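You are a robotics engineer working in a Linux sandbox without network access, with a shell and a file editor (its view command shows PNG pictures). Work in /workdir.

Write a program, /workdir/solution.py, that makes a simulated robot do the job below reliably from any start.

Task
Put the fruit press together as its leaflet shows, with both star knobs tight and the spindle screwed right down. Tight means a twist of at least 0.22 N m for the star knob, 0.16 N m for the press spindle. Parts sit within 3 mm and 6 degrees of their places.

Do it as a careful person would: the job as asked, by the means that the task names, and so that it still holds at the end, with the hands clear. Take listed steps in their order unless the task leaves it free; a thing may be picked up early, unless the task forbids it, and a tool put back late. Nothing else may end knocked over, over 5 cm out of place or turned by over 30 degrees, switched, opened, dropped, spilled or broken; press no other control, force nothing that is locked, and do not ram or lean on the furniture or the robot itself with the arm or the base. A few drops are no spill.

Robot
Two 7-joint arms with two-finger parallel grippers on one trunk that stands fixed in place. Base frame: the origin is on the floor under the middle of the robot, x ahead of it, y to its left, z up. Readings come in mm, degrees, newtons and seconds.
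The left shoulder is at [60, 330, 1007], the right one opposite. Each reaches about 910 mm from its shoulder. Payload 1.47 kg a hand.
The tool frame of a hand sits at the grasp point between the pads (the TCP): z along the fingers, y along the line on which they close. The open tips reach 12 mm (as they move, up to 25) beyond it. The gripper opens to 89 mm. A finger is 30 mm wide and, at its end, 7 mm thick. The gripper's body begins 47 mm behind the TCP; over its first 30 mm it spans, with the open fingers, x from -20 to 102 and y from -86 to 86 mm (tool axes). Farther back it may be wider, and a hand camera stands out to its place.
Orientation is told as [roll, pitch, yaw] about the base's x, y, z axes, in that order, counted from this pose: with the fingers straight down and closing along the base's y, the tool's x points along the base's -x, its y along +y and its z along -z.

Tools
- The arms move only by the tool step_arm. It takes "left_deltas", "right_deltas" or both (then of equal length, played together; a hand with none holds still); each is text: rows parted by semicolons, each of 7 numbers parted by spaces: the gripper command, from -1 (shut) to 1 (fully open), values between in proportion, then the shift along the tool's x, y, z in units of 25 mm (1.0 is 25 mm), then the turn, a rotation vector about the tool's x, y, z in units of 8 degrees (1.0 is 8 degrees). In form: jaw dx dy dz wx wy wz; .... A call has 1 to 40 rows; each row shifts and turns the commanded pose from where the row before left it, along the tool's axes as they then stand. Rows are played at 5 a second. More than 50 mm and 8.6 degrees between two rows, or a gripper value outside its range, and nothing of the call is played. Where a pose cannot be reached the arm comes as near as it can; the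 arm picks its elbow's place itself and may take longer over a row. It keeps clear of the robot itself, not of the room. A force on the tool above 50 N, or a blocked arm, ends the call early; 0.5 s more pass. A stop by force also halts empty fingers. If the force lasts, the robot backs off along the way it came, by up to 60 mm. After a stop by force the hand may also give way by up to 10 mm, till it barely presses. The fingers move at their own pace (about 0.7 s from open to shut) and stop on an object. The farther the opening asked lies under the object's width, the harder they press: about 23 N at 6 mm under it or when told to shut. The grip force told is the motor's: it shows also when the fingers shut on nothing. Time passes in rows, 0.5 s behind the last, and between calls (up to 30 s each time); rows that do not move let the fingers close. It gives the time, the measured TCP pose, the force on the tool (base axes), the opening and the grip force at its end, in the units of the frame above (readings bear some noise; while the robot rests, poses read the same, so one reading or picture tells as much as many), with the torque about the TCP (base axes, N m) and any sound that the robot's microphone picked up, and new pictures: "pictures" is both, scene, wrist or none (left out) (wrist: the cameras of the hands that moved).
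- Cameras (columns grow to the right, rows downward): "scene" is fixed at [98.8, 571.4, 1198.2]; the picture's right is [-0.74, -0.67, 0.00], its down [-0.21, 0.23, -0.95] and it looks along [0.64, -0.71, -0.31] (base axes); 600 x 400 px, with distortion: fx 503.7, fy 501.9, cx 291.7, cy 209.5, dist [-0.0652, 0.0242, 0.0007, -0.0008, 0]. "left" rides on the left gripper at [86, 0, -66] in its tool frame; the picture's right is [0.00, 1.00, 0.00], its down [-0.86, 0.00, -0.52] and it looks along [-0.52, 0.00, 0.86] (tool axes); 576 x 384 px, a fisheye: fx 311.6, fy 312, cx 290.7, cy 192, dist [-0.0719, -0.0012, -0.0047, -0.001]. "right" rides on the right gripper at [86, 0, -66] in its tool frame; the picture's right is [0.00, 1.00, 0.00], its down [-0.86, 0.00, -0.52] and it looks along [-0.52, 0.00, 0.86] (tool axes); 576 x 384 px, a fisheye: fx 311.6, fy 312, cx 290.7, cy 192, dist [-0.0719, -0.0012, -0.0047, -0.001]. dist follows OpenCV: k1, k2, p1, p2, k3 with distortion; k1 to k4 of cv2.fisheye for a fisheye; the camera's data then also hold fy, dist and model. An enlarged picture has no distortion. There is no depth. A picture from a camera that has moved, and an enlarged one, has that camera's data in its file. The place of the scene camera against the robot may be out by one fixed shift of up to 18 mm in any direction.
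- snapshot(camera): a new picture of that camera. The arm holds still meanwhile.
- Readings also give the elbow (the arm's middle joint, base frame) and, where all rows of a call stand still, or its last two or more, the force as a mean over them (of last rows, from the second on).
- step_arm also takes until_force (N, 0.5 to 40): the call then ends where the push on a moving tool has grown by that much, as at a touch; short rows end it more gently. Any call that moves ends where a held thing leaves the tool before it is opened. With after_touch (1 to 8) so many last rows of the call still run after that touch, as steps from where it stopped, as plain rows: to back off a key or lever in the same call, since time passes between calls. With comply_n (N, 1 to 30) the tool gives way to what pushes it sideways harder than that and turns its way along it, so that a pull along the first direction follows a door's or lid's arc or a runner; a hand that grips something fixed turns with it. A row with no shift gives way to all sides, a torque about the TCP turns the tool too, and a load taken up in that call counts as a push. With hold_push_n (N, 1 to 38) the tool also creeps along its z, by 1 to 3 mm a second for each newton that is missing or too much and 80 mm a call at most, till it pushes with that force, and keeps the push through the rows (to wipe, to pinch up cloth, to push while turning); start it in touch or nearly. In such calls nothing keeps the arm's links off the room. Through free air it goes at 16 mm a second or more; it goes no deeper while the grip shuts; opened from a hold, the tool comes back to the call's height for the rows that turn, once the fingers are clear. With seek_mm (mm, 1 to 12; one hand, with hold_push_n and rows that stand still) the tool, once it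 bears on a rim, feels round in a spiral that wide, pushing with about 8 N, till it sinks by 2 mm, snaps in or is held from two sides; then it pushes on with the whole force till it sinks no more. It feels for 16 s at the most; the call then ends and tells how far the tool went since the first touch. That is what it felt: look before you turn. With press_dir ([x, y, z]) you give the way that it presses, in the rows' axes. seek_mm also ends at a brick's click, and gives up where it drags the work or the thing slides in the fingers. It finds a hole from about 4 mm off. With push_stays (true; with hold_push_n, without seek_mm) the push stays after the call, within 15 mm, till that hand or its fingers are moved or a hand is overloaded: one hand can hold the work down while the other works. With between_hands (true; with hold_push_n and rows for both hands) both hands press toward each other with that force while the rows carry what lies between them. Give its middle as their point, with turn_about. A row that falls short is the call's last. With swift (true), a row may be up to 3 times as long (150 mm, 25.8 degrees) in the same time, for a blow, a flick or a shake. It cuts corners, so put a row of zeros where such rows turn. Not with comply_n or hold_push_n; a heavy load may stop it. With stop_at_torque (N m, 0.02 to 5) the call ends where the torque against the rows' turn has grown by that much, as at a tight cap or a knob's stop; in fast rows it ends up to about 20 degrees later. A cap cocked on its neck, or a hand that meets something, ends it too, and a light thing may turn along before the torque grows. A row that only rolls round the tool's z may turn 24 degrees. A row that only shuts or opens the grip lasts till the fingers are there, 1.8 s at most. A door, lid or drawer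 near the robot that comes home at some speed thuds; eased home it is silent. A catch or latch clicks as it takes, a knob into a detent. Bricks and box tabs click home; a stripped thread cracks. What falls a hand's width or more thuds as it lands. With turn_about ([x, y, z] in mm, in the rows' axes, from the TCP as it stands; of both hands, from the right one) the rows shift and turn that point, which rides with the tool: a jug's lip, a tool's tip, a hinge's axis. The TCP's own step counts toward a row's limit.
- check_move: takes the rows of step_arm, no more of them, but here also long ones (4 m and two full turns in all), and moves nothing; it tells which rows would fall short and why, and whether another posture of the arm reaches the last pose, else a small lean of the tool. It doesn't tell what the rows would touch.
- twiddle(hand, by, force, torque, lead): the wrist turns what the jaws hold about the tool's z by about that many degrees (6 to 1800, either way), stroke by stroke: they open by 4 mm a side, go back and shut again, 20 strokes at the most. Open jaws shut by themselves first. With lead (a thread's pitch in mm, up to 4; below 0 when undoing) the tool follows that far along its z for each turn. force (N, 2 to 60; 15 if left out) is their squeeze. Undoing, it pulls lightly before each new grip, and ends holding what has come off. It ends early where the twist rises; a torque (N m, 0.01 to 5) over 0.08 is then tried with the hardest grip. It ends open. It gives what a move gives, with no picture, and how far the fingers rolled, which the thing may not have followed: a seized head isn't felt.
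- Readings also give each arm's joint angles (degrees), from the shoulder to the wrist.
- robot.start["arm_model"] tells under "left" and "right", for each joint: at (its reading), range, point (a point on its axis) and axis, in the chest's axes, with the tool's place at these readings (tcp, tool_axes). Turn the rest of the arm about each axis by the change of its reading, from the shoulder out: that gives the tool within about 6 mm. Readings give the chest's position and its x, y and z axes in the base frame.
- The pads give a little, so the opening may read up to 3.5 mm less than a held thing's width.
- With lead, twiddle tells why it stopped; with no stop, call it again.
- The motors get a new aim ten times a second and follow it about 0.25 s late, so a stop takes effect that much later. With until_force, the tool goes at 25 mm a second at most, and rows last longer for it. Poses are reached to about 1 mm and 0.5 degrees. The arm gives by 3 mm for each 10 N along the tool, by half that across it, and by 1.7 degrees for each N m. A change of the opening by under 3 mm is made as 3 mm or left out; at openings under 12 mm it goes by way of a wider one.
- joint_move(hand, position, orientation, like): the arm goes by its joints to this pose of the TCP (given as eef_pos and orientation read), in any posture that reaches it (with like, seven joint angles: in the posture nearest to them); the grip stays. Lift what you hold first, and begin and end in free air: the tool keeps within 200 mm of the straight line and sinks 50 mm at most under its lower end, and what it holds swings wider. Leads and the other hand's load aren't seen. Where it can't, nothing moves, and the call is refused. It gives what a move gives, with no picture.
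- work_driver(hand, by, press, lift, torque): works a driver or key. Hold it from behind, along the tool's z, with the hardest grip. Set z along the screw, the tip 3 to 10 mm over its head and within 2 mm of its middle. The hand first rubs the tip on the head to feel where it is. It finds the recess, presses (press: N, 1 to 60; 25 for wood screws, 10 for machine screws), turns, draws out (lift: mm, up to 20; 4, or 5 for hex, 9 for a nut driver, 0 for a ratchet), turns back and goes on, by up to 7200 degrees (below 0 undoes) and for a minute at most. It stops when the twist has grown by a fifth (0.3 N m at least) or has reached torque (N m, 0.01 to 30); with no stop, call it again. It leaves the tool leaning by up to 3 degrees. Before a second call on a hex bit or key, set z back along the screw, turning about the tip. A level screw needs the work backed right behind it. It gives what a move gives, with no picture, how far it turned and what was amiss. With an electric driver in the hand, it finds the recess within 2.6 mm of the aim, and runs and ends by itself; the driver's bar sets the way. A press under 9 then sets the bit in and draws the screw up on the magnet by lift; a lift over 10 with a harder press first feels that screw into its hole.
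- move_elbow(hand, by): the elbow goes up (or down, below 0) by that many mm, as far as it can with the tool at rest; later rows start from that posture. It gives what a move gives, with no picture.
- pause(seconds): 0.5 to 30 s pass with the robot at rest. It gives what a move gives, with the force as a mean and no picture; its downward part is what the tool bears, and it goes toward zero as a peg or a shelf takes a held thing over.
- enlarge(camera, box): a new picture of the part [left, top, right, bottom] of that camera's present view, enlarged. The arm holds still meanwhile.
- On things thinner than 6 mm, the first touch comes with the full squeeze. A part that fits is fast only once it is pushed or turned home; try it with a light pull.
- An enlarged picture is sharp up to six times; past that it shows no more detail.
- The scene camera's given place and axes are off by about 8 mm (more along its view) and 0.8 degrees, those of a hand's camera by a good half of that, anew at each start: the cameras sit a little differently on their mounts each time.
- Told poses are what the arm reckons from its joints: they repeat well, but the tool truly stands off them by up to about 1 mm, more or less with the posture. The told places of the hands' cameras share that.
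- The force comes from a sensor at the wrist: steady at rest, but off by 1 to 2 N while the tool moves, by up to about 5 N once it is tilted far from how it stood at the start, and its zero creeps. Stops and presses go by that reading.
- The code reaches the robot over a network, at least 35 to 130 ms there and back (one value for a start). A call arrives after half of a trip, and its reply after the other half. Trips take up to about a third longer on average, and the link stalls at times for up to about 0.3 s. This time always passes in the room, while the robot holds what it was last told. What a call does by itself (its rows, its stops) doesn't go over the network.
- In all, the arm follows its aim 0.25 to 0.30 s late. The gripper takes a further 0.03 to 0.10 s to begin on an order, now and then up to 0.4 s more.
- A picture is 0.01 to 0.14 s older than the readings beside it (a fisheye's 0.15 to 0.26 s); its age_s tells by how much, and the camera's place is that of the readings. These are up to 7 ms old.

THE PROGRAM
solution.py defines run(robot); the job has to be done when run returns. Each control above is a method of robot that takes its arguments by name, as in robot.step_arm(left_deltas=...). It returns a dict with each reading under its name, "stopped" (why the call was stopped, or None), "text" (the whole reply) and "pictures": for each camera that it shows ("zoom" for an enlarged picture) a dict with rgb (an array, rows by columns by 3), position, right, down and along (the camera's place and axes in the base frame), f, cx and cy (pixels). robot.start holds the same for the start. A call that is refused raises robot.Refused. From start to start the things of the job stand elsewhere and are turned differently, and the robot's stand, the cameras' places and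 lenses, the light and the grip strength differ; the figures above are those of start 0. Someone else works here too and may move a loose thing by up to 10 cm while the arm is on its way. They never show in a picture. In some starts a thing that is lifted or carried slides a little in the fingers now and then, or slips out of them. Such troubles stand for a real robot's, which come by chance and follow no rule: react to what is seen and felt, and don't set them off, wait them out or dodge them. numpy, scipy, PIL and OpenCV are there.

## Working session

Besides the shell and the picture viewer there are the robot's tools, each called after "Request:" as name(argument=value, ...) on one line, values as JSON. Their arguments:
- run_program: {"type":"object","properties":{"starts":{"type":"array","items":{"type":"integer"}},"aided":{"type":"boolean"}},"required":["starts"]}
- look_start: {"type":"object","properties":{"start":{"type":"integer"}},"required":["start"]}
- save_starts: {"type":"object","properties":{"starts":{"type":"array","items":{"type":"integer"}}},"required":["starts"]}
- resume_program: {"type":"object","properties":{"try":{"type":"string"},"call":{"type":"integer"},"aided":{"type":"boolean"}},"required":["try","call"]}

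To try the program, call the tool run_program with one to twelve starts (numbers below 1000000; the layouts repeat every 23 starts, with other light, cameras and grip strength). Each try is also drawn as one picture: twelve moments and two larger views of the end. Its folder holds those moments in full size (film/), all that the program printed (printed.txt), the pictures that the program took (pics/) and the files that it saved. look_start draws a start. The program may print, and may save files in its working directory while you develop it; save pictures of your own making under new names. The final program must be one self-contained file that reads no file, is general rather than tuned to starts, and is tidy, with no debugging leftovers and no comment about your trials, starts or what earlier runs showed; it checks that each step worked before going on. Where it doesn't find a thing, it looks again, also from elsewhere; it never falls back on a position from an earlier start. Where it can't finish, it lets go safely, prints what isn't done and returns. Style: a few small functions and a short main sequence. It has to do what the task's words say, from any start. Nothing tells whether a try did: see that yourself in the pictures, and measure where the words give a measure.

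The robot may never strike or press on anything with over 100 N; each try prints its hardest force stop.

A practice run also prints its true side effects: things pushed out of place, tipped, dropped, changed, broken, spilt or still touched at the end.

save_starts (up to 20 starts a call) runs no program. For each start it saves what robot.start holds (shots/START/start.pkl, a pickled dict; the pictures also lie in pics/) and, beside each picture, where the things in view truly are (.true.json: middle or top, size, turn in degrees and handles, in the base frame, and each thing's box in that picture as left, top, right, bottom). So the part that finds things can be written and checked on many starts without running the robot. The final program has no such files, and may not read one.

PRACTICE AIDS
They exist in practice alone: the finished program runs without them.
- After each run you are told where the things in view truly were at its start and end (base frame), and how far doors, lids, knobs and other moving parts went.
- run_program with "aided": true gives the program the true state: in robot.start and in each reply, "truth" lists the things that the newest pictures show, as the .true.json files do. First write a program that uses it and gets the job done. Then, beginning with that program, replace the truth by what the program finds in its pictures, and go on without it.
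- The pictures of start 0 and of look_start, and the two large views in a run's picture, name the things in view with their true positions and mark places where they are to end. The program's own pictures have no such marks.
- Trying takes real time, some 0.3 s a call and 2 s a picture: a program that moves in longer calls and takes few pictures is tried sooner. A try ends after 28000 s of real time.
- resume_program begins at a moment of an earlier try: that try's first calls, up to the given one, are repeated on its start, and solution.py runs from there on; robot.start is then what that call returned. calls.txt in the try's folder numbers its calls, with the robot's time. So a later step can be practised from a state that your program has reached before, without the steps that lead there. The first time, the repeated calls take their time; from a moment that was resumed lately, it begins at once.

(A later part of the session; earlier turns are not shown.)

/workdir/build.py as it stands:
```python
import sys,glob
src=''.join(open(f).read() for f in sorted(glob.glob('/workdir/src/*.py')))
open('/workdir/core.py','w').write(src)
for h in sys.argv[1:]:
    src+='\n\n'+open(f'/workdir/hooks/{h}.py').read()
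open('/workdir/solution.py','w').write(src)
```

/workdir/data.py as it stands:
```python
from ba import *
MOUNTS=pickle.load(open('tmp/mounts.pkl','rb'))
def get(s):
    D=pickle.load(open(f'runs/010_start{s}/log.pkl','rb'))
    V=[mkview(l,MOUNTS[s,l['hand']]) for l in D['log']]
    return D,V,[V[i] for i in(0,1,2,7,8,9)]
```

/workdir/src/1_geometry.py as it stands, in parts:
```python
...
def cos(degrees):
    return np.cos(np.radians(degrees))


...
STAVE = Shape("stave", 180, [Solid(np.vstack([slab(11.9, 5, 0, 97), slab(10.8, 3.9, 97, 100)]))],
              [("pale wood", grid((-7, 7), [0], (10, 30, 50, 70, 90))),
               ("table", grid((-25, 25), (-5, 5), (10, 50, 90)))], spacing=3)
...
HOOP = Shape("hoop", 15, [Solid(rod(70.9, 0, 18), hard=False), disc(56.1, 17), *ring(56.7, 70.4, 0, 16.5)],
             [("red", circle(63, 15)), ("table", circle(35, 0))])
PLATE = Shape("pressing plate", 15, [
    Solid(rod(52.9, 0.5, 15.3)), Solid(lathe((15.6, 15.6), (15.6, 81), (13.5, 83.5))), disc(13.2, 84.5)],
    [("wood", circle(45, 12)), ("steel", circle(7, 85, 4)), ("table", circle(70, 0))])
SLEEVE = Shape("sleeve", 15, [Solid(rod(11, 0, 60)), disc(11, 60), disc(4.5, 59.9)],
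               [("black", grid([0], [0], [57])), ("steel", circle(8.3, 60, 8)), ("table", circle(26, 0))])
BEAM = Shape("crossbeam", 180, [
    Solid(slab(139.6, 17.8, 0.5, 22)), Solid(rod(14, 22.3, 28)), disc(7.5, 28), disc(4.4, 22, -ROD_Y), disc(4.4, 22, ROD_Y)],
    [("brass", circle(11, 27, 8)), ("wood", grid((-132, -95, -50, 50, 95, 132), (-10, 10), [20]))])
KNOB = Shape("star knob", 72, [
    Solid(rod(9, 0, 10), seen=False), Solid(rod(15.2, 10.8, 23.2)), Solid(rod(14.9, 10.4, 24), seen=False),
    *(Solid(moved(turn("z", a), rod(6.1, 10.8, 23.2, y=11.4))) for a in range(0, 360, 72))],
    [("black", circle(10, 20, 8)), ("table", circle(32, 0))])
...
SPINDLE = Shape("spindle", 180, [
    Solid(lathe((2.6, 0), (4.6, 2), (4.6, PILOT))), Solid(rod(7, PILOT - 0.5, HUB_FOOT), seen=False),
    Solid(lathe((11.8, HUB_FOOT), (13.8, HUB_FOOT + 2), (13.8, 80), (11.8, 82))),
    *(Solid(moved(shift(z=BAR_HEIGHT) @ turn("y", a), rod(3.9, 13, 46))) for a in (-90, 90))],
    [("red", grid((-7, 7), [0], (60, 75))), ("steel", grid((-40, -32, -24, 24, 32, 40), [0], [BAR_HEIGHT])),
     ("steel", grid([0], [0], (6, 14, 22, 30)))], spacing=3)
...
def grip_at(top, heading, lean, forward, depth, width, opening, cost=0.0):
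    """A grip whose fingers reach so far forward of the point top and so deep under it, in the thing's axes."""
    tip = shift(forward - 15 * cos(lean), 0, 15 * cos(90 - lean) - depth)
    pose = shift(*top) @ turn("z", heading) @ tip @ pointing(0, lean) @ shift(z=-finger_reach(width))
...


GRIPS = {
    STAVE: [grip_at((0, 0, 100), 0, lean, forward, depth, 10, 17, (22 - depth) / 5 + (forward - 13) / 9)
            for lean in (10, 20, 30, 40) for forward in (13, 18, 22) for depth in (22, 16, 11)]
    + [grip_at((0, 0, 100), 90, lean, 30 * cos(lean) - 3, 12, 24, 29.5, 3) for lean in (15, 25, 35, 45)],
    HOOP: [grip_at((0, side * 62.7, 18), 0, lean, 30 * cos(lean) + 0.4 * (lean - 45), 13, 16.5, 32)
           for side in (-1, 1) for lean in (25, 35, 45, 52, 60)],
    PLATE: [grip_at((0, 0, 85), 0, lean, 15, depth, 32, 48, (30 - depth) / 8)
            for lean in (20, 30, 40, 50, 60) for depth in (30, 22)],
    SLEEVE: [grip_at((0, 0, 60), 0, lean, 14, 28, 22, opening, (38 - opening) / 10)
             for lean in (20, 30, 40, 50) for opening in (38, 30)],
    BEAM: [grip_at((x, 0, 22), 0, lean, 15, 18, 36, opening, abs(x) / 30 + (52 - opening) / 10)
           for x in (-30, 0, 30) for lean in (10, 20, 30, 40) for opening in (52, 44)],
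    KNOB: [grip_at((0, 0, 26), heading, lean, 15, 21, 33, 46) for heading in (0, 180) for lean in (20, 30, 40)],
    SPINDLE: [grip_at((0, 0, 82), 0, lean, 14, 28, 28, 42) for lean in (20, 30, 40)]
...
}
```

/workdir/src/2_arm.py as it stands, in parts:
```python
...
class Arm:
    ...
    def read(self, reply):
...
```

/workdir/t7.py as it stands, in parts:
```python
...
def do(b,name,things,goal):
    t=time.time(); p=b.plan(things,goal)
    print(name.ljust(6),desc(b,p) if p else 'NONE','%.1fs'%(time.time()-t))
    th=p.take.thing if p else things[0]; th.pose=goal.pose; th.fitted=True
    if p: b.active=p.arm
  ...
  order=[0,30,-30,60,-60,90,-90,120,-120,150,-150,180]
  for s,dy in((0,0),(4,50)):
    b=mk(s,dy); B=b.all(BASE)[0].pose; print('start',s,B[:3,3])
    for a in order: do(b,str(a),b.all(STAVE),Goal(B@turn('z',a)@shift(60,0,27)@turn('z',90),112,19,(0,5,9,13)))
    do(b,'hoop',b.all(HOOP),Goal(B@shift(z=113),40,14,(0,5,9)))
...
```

```bash
cd /workdir; python3 - <<'E'
s=open('src/1_geometry.py').read()
a=s.index('GRIPS = {')
s=s[:a]+'''GRIPS = {
    STAVE: [grip_at((0, 0, 100), 0, lean, forward, depth, 10, 17, (22 - depth) / 5 + (forward - 13) / 9)
            for lean in (10, 20, 30, 40) for forward in (13, 18, 22) for depth in (22, 16, 11)]
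    + [grip_at((0, 0, 100), 90, lean, 30 * cos(lean) - 3, 12, 24, 29, 3) for lean in (15, 25, 35, 45)],
    HOOP: [grip_at((0, side * 62.7, 18), 0, lean, 30 * cos(lean) + 0.4 * (lean - 45), 13, 16.5, 32)
           for side in (-1, 1) for lean in (25, 35, 45, 52, 60)],
    PLATE: [grip_at((0, 0, 85), 0, lean, 15, depth, 32, 48, (30 - depth) / 8)
            for lean in (10, 20, 30, 40, 50, 60) for depth in (30, 22)],
    SLEEVE: [grip_at((0, 0, 60), 0, lean, 14, depth, 22, opening, (38 - opening) / 10 + (28 - depth) / 8)
             for lean in (0, 10, 20, 30, 40, 50) for depth, opening in ((28, 38), (18, 30))],
    BEAM: [grip_at((x, 0, 22), 0, lean, 15, 18, 36, opening, abs(x) / 30 + (52 - opening) / 10)
           for x in (-30, 0, 30) for lean in (10, 20, 30, 40) for opening in (52, 44)],
    KNOB: [grip_at((0, 0, 26), heading, lean, 15, depth, 33, opening, (46 - opening) / 6)
           for heading in (0, 180) for lean in (0, 10, 20, 30, 40) for depth, opening in ((21, 46), (11 + lean / 5, 40))],
    SPINDLE: [grip_at((0, 0, 82), 0, lean, 14, 28, 28, 42) for lean in (10, 20, 30, 40, 50, 60)]
    + [grip_at((0, 0, 82), 90, lean, 10, 47 + 0.15 * (90 - lean), 28, 42) for lean in (90, 80, 70)],
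}
'''
open('src/1_geometry.py','w').write(s)
s=open('t7.py').read().replace('(0,5,9,13)','(0,5,9,14)').replace('((0,0),(4,50))','((0,0),(4,50),(3,0),(5,0))').replace("print(name.ljust(6)","if name[0] not in '-19' or name in('-30','-60','180') or not p: print(name.ljust(6)")
open('t7.py','w').write(s)
E
python3 build.py; python3 t7.py
```

```text
start 0 [ 725.9 -200.4  740. ]
0      r w24 lean45 corner(  -0  -3  88) take( 706  124 h  -0 c1.9 gap2.6) put(h  -0 c1.7 gap15.0 z767) total 8.7 0.3s
30     NONE 0.1s
-30    r w10 lean20 corner( -15   0  78) take( 634   10 h  90 c0.9 gap12.6) put(h  60 c3.2 gap3.8 z767) total 4.6 0.7s
60     r w10 lean20 corner( -10   0  89) take( 634   86 h  90 c1.0 gap8.3) put(h -30 c3.6 gap4.8 z772) total 7.9 1.3s
-60    r w10 lean10 corner( -17   0  78) take( 634   48 h  90 c0.7 gap15.0) put(h  30 c2.2 gap3.8 z767) total 4.1 0.6s
180    r w24 lean35 corner(  -0  -3  88) take( 706  162 h  -0 c2.8 gap15.0) put(h  -0 c6.1 gap3.3 z781) total 13.3 0.2s
hoop   r w16 lean35 corner(  -4 -63   5) take( 766 -576 h  12 c1.2 gap4.8) put(h  45 c4.7 gap7.0 z862) total 6.4 1.7s
plate  l w32 lean40 corner(  -8   0  63) take( 858  110 h   7 c1.2 gap15.0) put(h -45 c2.5 gap8.9 z786) total 6.5 0.9s
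sleeve l w22 lean30 corner( -12   0  32) take( 704  294 h  45 c0.7 gap15.0) put(h -30 c0.9 gap14.3 z840) total 1.8 0.3s
sleeve r w22 lean30 corner( -12   0  32) take( 615 -168 h -30 c1.0 gap9.2) put(h -30 c0.8 gap14.3 z840) total 2.9 0.3s
beam   r w36 lean30 corner( -11   0   4) take( 541 -157 h  87 c2.0 gap5.2) put(h  90 c2.0 gap15.0 z900) total 4.2 0.2s
knob   r w33 lean30 corner(  11  -0   5) take( 546 -424 h-100 c2.2 gap5.6) put(h  36 c0.6 gap14.7 z931) total 3.0 0.5s
knob   r w33 lean10 corner(  15  -0   5) take( 715 -422 h   5 c0.9 gap6.1) put(h  36 c0.4 gap15.0 z931) total 2.5 0.4s
spind  r w28 lean30 corner( -12   0  54) take( 653 -471 h -78 c1.0 gap15.0) put(h  -0 c1.0 gap15.0 z892) total 2.1 0.2s
start 4 [724.81  -0.7  740.  ]
0      r w24 lean45 corner(  -0  -3  88) take( 634  210 h  -0 c2.0 gap2.6) put(h  -0 c0.9 gap15.0 z767) total 8.0 0.2s
30     l w10 lean30 corner( -13   0  89) take( 634  400 h -90 c1.6 gap14.6) put(h -60 c5.2 gap4.3 z776) total 10.2 0.9s
-30    NONE 0.1s
60     l w10 lean20 corner( -10   0  89) take( 706  210 h -90 c1.2 gap11.7) put(h -30 c3.5 gap4.8 z772) total 8.0 1.0s
-60    NONE 0.1s
180    l w10 lean30 corner(  -8   0  89) take( 706  248 h -90 c1.3 gap15.0) put(h -90 c2.0 gap3.7 z767) total 6.2 0.6s
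hoop   r w16 lean35 corner(  -4 -63   5) take( 758 -282 h  45 c1.4 gap4.8) put(h  45 c4.6 gap7.0 z862) total 7.4 1.2s
plate  l w32 lean50 corner(  -4   0  63) take( 942  284 h   7 c3.6 gap15.0) put(h  15 c1.5 gap3.8 z786) total 8.6 0.6s
sleeve l w22 lean30 corner( -12   0  32) take( 838  205 h -30 c0.5 gap15.0) put(h -45 c0.7 gap14.3 z840) total 1.4 0.2s
sleeve l w22 lean40 corner(  -9   0  32) take( 540  437 h -60 c1.3 gap15.0) put(h -60 c0.9 gap14.9 z840) total 3.1 0.3s
beam   l w36 lean40 corner(  -8   0   4) take( 568   66 h -94 c2.2 gap4.9) put(h -90 c2.4 gap15.0 z900) total 5.4 0.2s
knob   l w33 lean20 corner( -13   0   5) take( 546 -252 h -68 c0.9 gap5.9) put(h  -0 c0.5 gap14.9 z931) total 2.0 0.5s
knob   r w33 lean30 corner( -11   0   5) take( 598 -157 h -14 c1.9 gap5.5) put(h  72 c0.7 gap14.7 z931) total 3.8 0.5s
spind  l w28 lean60 corner(  -1   0  54) take( 651 -270 h -90 c4.1 gap3.4) put(h  -0 c0.7 gap15.0 z892) total 7.9 0.2s
start 3 [ 725.71 -150.14  740.  ]
0      r w24 lean45 corner(  -0  -3  88) take( 706   98 h  -0 c1.9 gap2.6) put(h  -0 c1.5 gap15.0 z767) total 8.5 0.3s
30     r w24 lean25 corner(  -0  -3  88) take( 706   60 h  -0 c0.6 gap15.0) put(h  30 c6.2 gap1.8 z781) total 9.9 0.3s
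-30    r w10 lean20 corner( -15   0  78) take( 634   60 h  90 c0.8 gap12.6) put(h  60 c3.3 gap3.8 z767) total 4.7 0.7s
60     r w10 lean20 corner( -10   0  89) take( 634   98 h  90 c1.1 gap8.3) put(h -30 c4.8 gap4.8 z772) total 9.2 1.4s
-60    r w10 lean20 corner( -10   0  84) take( 634  136 h  90 c2.3 gap7.9) put(h  30 c3.5 gap4.0 z776) total 8.1 1.3s
180    l w10 lean40 corner(  -1   0  89) take( 706  174 h -90 c1.2 gap15.0) put(h -90 c3.2 gap4.8 z767) total 8.4 1.2s
hoop   r w16 lean35 corner(  -4 -63   5) take( 808 -453 h -54 c1.3 gap4.8) put(h  45 c4.6 gap7.0 z862) total 7.4 1.5s
plate  l w32 lean30 corner( -11   0  55) take( 824  154 h -38 c0.4 gap15.0) put(h -30 c3.0 gap6.0 z786) total 4.5 0.7s
sleeve l w22 lean30 corner( -12   0  32) take( 528   59 h -90 c1.0 gap15.0) put(h -45 c0.6 gap14.3 z840) total 1.7 0.2s
sleeve r w22 lean30 corner( -12   0  32) take( 571  295 h  45 c0.8 gap15.0) put(h -30 c0.8 gap14.3 z840) total 2.8 0.3s
beam   r w36 lean30 corner( -11   0   4) take( 550 -123 h 111 c2.4 gap5.2) put(h  90 c2.0 gap15.0 z900) total 4.5 0.3s
knob   r w33 lean30 corner( -11   0   5) take( 578 -483 h  40 c1.6 gap5.6) put(h  72 c0.7 gap14.7 z931) total 2.4 0.3s
knob   r w33 lean30 corner(  11  -0   5) take( 522 -379 h -99 c2.3 gap5.6) put(h  36 c0.5 gap15.0 z931) total 2.9 0.4s
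spind  NONE 0.1s
start 5 [ 724.95 -200.25  740.  ]
0      r w24 lean45 corner(  -0  -3  88) take( 706  124 h  -0 c1.9 gap2.6) put(h  -0 c1.7 gap15.0 z767) total 8.7 0.3s
30     NONE 0.1s
-30    r w10 lean20 corner( -15   0  78) take( 634   10 h  90 c0.9 gap12.6) put(h  60 c3.1 gap3.8 z767) total 4.5 0.7s
60     r w10 lean20 corner( -10   0  89) take( 634   86 h  90 c1.0 gap8.3) put(h -30 c3.6 gap4.8 z772) total 7.8 1.1s
-60    r w10 lean10 corner( -17   0  78) take( 634   48 h  90 c0.7 gap15.0) put(h  30 c2.1 gap3.8 z767) total 4.0 0.5s
180    r w24 lean35 corner(  -0  -3  88) take( 706  162 h  -0 c2.8 gap15.0) put(h  -0 c6.1 gap3.3 z781) total 13.3 0.2s
hoop   r w16 lean35 corner(  -4 -63   5) take( 814 -455 h  12 c1.4 gap4.8) put(h  45 c4.7 gap7.0 z862) total 6.6 1.7s
plate  r w32 lean20 corner( -13   0  55) take( 559  158 h  59 c0.3 gap15.0) put(h  15 c0.4 gap9.6 z786) total 1.3 0.6s
sleeve r w22 lean30 corner( -12   0  32) take( 769   -0 h -15 c1.4 gap9.1) put(h  45 c0.7 gap14.2 z840) total 2.3 0.3s
sleeve r w22 lean50 corner(  -5   0  32) take( 681  276 h  60 c3.1 gap15.0) put(h -30 c0.9 gap14.7 z840) total 5.4 0.4s
beam   r w36 lean30 corner( -11   0   4) take( 563 -265 h  90 c2.3 gap5.2) put(h  90 c2.0 gap15.0 z900) total 4.4 0.2s
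knob   r w33 lean30 corner(  11  -0   5) take( 557 -566 h -65 c1.9 gap5.6) put(h  36 c0.6 gap14.7 z931) total 2.6 0.3s
knob   r w33 lean30 corner(  11  -0   5) take( 507 -324 h -98 c2.5 gap5.6) put(h  36 c0.5 gap15.0 z931) total 3.1 0.4s
spind  NONE 0.1s
```

```bash
cd /workdir && ls && wc -l src/*.py && cat src/1_geometry.py
```

```text
ba.py
ba_base.py
ba_f.py
ba_parts.py
base0.py
base1.py
build.py
cal1.py
cal2.py
cal3.py
core.py
data.py
dev.py
hooks
mont.py
pics
runs
shots
solution.py
src
start0
t1.py
t2.py
t3.py
t4.py
t5.py
t6.py
t7.py
t8.py
t_fit.py
tmp
  297 src/1_geometry.py
  113 src/2_arm.py
  222 src/3_vision.py
  137 src/4_plan.py
  769 total
"""Puts the fruit press together in the order of its leaflet.

Lengths are in mm and angles in degrees; a pose is a 4 x 4 matrix. Every part is a set of convex
solids that serves both to find it in the hand cameras' pictures and to keep the hands clear of it.
"""
import itertools
from collections import namedtuple
from functools import cached_property, lru_cache

import cv2
import numpy as np
from scipy.optimize import least_squares
from scipy.spatial import ConvexHull
from scipy.spatial.transform import Rotation

inv, norm = np.linalg.inv, np.linalg.norm
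UP = np.array([0.0, 0.0, 1.0])


class Trouble(Exception):
    """A step did not work out."""


# ---------------------------------------------------------------- poses

def cos(degrees):
    return np.cos(np.radians(degrees))


def shift(x=0.0, y=0.0, z=0.0):
    pose = np.eye(4)
    pose[:3, 3] = x, y, z
    return pose


def turn(axis, degrees):
    pose, i, j = np.eye(4), *{"x": (1, 2), "y": (2, 0), "z": (0, 1)}[axis]
    c, s = np.cos(np.radians(degrees)), np.sin(np.radians(degrees))
    pose[[i, i, j, j], [i, j, i, j]] = c, -s, s, c
    return pose


def nudge(step):
    """The pose for a shift and a rotation vector."""
    pose = shift(*step[:3])
    pose[:3, :3] = Rotation.from_rotvec(step[3:], degrees=True).as_matrix()
    return pose


def step_between(a, b):
    """The shift and rotation vector that lead from pose a to pose b, in a's axes."""
    pose = inv(a) @ b
    return np.r_[pose[:3, 3], Rotation.from_matrix(pose[:3, :3]).as_rotvec(degrees=True)]


def moved(pose, points):
    return np.asarray(points, float) @ pose[:3, :3].T + pose[:3, 3]


def raised(pose, height):
    return shift(z=height) @ pose


def swung(pose, centre, degrees):
    """The pose turned about the upright line through centre."""
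    return shift(*centre) @ turn("z", degrees) @ shift(*-np.asarray(centre)) @ pose


def bearing(vector):
    return np.degrees(np.arctan2(vector[1], vector[0]))


def wrapped(angle, period=360):
    return (angle + period / 2) % period - period / 2


def pointing(heading, lean):
    """Tool axes that lean from straight down toward heading, with the camera on the upper side."""
    return turn("z", heading) @ turn("y", -lean) @ turn("x", 180)


def heading_of(tool):
    return bearing(tool[:3, 1]) + 90


def angle_between(a, b):
    """Between unit vectors."""
    return np.degrees(np.arccos(np.clip((a * b).sum(axis=-1), -1, 1)))


def square_to(axis, vector):
    """The unit vector along the part of vector that is square to the unit vector axis."""
    part = vector - (vector * axis).sum(axis=-1, keepdims=True) * axis
    return part / (norm(part, axis=-1, keepdims=True) + 1e-9)


def tilt_of(pose):
    return angle_between(pose[:3, 2], UP)


# ---------------------------------------------------------------- shapes

class Solid:
    """A convex body. Its outline is sought in pictures if seen; it hides and blocks if hard."""

    def __init__(self, corners, seen=True, hard=True):
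        hull = ConvexHull(corners)
        self.corners, self.seen, self.hard = hull.points, seen, hard
        self.planes = np.unique(hull.equations.round(4), axis=0)
        self.faces = hull.points[hull.simplices]

    def surface(self, spacing):
        """Points strewn over the faces."""
        points = []
        for a, b, c in self.faces:
            u, v = np.meshgrid(*(np.linspace(0, 1, int(length / spacing) + 2)
                                 for length in (max(norm(b - a), norm(c - a)), norm(c - b))))
            u, v = u.reshape(-1, 1), v.reshape(-1, 1)
            points.append(a + u * (b - a) + u * v * (c - b))
        points = np.vstack(points)
        return points[np.unique((points / (0.6 * spacing)).round(), axis=0, return_index=True)[1]]

    def hides(self, points, eye):
        """Which of the points lie behind or in this body, seen from eye."""
        rays = eye - points
        rays /= norm(rays, axis=1, keepdims=True)
        depth = -(points @ self.planes[:, :3].T + self.planes[:, 3] + 0.15)
        rate = rays @ self.planes[:, :3].T + 1e-9
        enter = np.where(rate < 0, depth / rate, 0).max(axis=1)
        leave = np.where(rate > 0, depth / rate, np.inf).min(axis=1)
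        return leave > np.maximum(enter, 0)


def slab(x, y, z0, z1):
    return np.array(list(itertools.product((-x, x), (-y, y), (z0, z1))), float)


def circle(radius, z, count=12):
    angles = np.linspace(0, 2 * np.pi, count, endpoint=False)
    return np.column_stack([radius * np.cos(angles), radius * np.sin(angles), np.full(count, z)])


def lathe(*profile, x=0, y=0):
    """The corners of an upright round body, from (radius, height) pairs."""
    return np.vstack([circle(radius, z, 48 if radius > 30 else 24) for radius, z in profile]) + (x, y, 0)


def rod(radius, z0, z1, x=0, y=0):
    return lathe((radius, z0), (radius, z1), x=x, y=y)


def disc(radius, z, x=0, y=0):
    """A circle that shows on a face."""
    return Solid(rod(radius, z, z + 0.02, x, y), hard=False)


def ring(inner, outer, z0, z1):
    sector = [(r * np.cos(a), r * np.sin(a), z) for r in (inner, outer) for a in (-0.131, 0.131) for z in (z0, z1)]
    return [Solid(moved(turn("z", a), sector), seen=False) for a in range(0, 360, 15)]


def grid(xs, ys, zs):
    return np.array(list(itertools.product(xs, ys, zs)), float)


class Shape:
    """A kind of thing, upright with its foot at the origin.

    It looks the same after a turn by period; marks are (colour, points) pairs by which it is told from afar.
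    """

    def __init__(self, name, period, solids, marks=(), spacing=4):
        self.name, self.period, self.solids, self.marks = name, period, solids, marks
        hard = [solid for solid in solids if solid.hard]
        self.points = np.vstack([solid.surface(spacing) for solid in hard])
        self.boxes = np.array([(solid.corners.min(axis=0), solid.corners.max(axis=0)) for solid in hard])
        self.middle = (self.points.min(axis=0) + self.points.max(axis=0)) / 2
        self.radius = norm(self.points - self.middle, axis=1).max()
        self.spins = np.array([turn("z", angle) for angle in range(0, 360, period)])


class Thing:
    def __init__(self, shape, pose):
        self.shape, self.pose, self.fitted = shape, pose, False

    @property
    def middle(self):
        return moved(self.pose, self.shape.middle)

    def hides(self, points, eye):
        points, eye = moved(inv(self.pose), points), moved(inv(self.pose), eye)
        return np.any([solid.hides(points, eye) for solid in self.shape.solids if solid.hard], axis=0)


# Heights on the press count from the table.
ROD_Y, ROD_TOP, POST_TOP, BEAM_FOOT, BEAM_TOP, NUT_TOP = 118, 192, 100, 160, 182, 188
SOCKET_RADIUS, SOCKET_FLOOR, SOCKET_TOP, HOOP_FOOT = 60, 27, 46, 113

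BASE = Shape("base", 180, [
    Solid(slab(99.6, 154.7, 1.4, 20.2)), Solid(lathe((90.5, 20.5), (91.3, 39.7)), hard=False), disc(86.7, 39.7),
    *ring(87.2, 90.8, 20, 39.4), Solid(rod(70, 20, SOCKET_TOP), seen=False),
    Solid(slab(14, 5, 20, 34) - (104, 0, 0), seen=False),
    *(disc(3.8, 22, x, y) for x in (-82, 82) for y in (-138, 138)),
    *(Solid(rod(radius, z0, z1, y=y)) for y in (-ROD_Y, ROD_Y)
      for radius, z0, z1 in ((16.7, 20.4, 28.5), (10.8, 29, POST_TOP), (3.8, POST_TOP, ROD_TOP - 1.5)))],
    [("red", np.vstack([circle(30, 25), circle(80, 30)])),
     ("wood", grid((-85, -45, 45, 85), (-140, -105, 105, 140), [20]))], spacing=7)
STAVE = Shape("stave", 180, [Solid(np.vstack([slab(11.9, 5, 0, 97), slab(10.8, 3.9, 97, 100)]))],
              [("pale wood", grid((-7, 7), [0], (10, 30, 50, 70, 90))),
               ("table", grid((-25, 25), (-5, 5), (10, 50, 90)))], spacing=3)
SLOTS = [shift(x, y, 6) for x in range(-95, 96, 38) for y in (-36, 36)]
RACK = Shape("stave rack", 180, [
    Solid(slab(119.2, 47.3, 0, 5)), *(Solid(slab(119, 11, 5, 22) + (0, y, 0), seen=False) for y in (-36, 36))],
    [("slate", grid(range(-100, 101, 40), (-12, 12), [6])),
     ("pale wood", np.array([moved(slot, (0, 0, 95)) for slot in SLOTS]))], spacing=7)
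HOOP = Shape("hoop", 15, [Solid(rod(70.9, 0, 18), hard=False), disc(56.1, 17), *ring(56.7, 70.4, 0, 16.5)],
             [("red", circle(63, 15)), ("table", circle(35, 0))])
PLATE = Shape("pressing plate", 15, [
    Solid(rod(52.9, 0.5, 15.3)), Solid(lathe((15.6, 15.6), (15.6, 81), (13.5, 83.5))), disc(13.2, 84.5)],
    [("wood", circle(45, 12)), ("steel", circle(7, 85, 4)), ("table", circle(70, 0))])
SLEEVE = Shape("sleeve", 15, [Solid(rod(11, 0, 60)), disc(11, 60), disc(4.5, 59.9)],
               [("black", grid([0], [0], [57])), ("steel", circle(8.3, 60, 8)), ("table", circle(26, 0))])
BEAM = Shape("crossbeam", 180, [
    Solid(slab(139.6, 17.8, 0.5, 22)), Solid(rod(14, 22.3, 28)), disc(7.5, 28), disc(4.4, 22, -ROD_Y), disc(4.4, 22, ROD_Y)],
    [("brass", circle(11, 27, 8)), ("wood", grid((-132, -95, -50, 50, 95, 132), (-10, 10), [20]))])
KNOB = Shape("star knob", 72, [
    Solid(rod(9, 0, 10), seen=False), Solid(rod(15.2, 10.8, 23.2)), Solid(rod(14.9, 10.4, 24), seen=False),
    *(Solid(moved(turn("z", a), rod(6.1, 10.8, 23.2, y=11.4))) for a in range(0, 360, 72))],
    [("black", circle(10, 20, 8)), ("table", circle(32, 0))])
PILOT, HUB_FOOT, BAR_HEIGHT = 36, 52, 72
SPINDLE = Shape("spindle", 180, [
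    Solid(lathe((2.6, 0), (4.6, 2), (4.6, PILOT))), Solid(rod(7, PILOT - 0.5, HUB_FOOT), seen=False),
    Solid(lathe((11.8, HUB_FOOT), (13.8, HUB_FOOT + 2), (13.8, 80), (11.8, 82))),
    *(Solid(moved(shift(z=BAR_HEIGHT) @ turn("y", a), rod(3.9, 13, 46))) for a in (-90, 90))],
    [("red", grid((-7, 7), [0], (60, 75))), ("steel", grid((-40, -32, -24, 24, 32, 40), [0], [BAR_HEIGHT])),
     ("steel", grid([0], [0], (6, 14, 22, 30)))], spacing=3)
STAND = Shape("spindle stand", 180, [Solid(slab(19.9, 17.8, 0.3, 40)), disc(7.7, 40), Solid(slab(31.8, 17.8, 0, 3.7))],
              [("pale wood", grid((-14, 14), (-12, 0, 12), [38])), ("table", grid((-42, 0, 42), (-32, 32), [0]))])
LEAFLET = Shape("leaflet", 360, [Solid(moved(turn("y", 38), slab(1, 210, 2, 297)))],
                [("paper", moved(turn("y", 38), grid([0], (-203, -140, -70, 0, 70, 140, 203), (8, 50, 100)))),
                 ("table", grid([-12], range(-200, 201, 50), [0]))], spacing=10)


# ---------------------------------------------------------------- the hand

def finger_reach(opening):
    """How far the fingertips stand beyond the TCP."""
    return np.sqrt(55 ** 2 - (opening / 2 - 9) ** 2) - 30


@lru_cache(None)
def hand_boxes(opening):
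    """The fingers, their links, the gripper's body and the camera as (low, high) corners in tool axes."""
    y, z = opening / 2, finger_reach(opening)
    finger = [((-16, y, z - 50), (16, y + 7, z)), ((-9, y, z - 50), (9, y + 14, z - 12)),
              ((-15, y, -50), (15, y + 18, z - 39)), ((-8, y, z - 78), (8, y + 33, z - 50)),
              ((-7, 40, -88), (7, 53 + 0.73 * y, z - 62))]
    other = [((x0, -y1, z0), (x1, -y0, z1)) for (x0, y0, z0), (x1, y1, z1) in finger]
    body = [((-23, -50, -75), (23, 50, -47)), ((-29, -50, -110), (29, 50, -75)), ((-38, -48, -200), (38, 48, -110)),
            ((-56, -15, -121), (0, 15, -84)), ((70, -15, -102), (108, 15, -64)), ((0, -8, -132), (85, 8, -90))]
    return np.array(finger + other + body, float)


@lru_cache(None)
def hand_shape(opening):
    """What the hand hides from its own camera."""
    boxes = hand_boxes(opening)[:11]
    return Shape("hand", 360, [Solid(list(itertools.product(*box.T)), seen=False) for box in boxes], spacing=50)


Grip = namedtuple("Grip", "pose width opening cost")


def grip_at(top, heading, lean, forward, depth, width, opening, cost=0.0):
    """A grip whose fingers reach so far forward of the point top and so deep under it, in the thing's axes."""
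    tip = shift(forward - 15 * cos(lean), 0, 15 * cos(90 - lean) - depth)
    pose = shift(*top) @ turn("z", heading) @ tip @ pointing(0, lean) @ shift(z=-finger_reach(width))
    return Grip(pose, width, opening, cost + abs(lean - 28) / 15)


GRIPS = {
    STAVE: [grip_at((0, 0, 100), 0, lean, forward, depth, 10, 17, (22 - depth) / 5 + (forward - 13) / 9)
            for lean in (10, 20, 30, 40) for forward in (13, 18, 22) for depth in (22, 16, 11)]
    + [grip_at((0, 0, 100), 90, lean, 30 * cos(lean) - 3, 12, 24, 29, 3) for lean in (15, 25, 35, 45)],
    HOOP: [grip_at((0, side * 62.7, 18), 0, lean, 30 * cos(lean) + 0.4 * (lean - 45), 13, 16.5, 32)
           for side in (-1, 1) for lean in (25, 35, 45, 52, 60)],
    PLATE: [grip_at((0, 0, 85), 0, lean, 15, depth, 32, 48, (30 - depth) / 8)
            for lean in (10, 20, 30, 40, 50, 60) for depth in (30, 22)],
    SLEEVE: [grip_at((0, 0, 60), 0, lean, 14, depth, 22, opening, (38 - opening) / 10 + (28 - depth) / 8)
             for lean in (0, 10, 20, 30, 40, 50) for depth, opening in ((28, 38), (18, 30))],
    BEAM: [grip_at((x, 0, 22), 0, lean, 15, 18, 36, opening, abs(x) / 30 + (52 - opening) / 10)
           for x in (-30, 0, 30) for lean in (10, 20, 30, 40) for opening in (52, 44)],
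    KNOB: [grip_at((0, 0, 26), heading, lean, 15, depth, 33, opening, (46 - opening) / 6)
           for heading in (0, 180) for lean in (0, 10, 20, 30, 40) for depth, opening in ((21, 46), (11 + lean / 5, 40))],
    SPINDLE: [grip_at((0, 0, 82), 0, lean, 14, 28, 28, 42) for lean in (10, 20, 30, 40, 50, 60)]
    + [grip_at((0, 0, 82), 90, lean, 10, 47 + 0.15 * (90 - lean), 28, 42) for lean in (90, 80, 70)],
}
```

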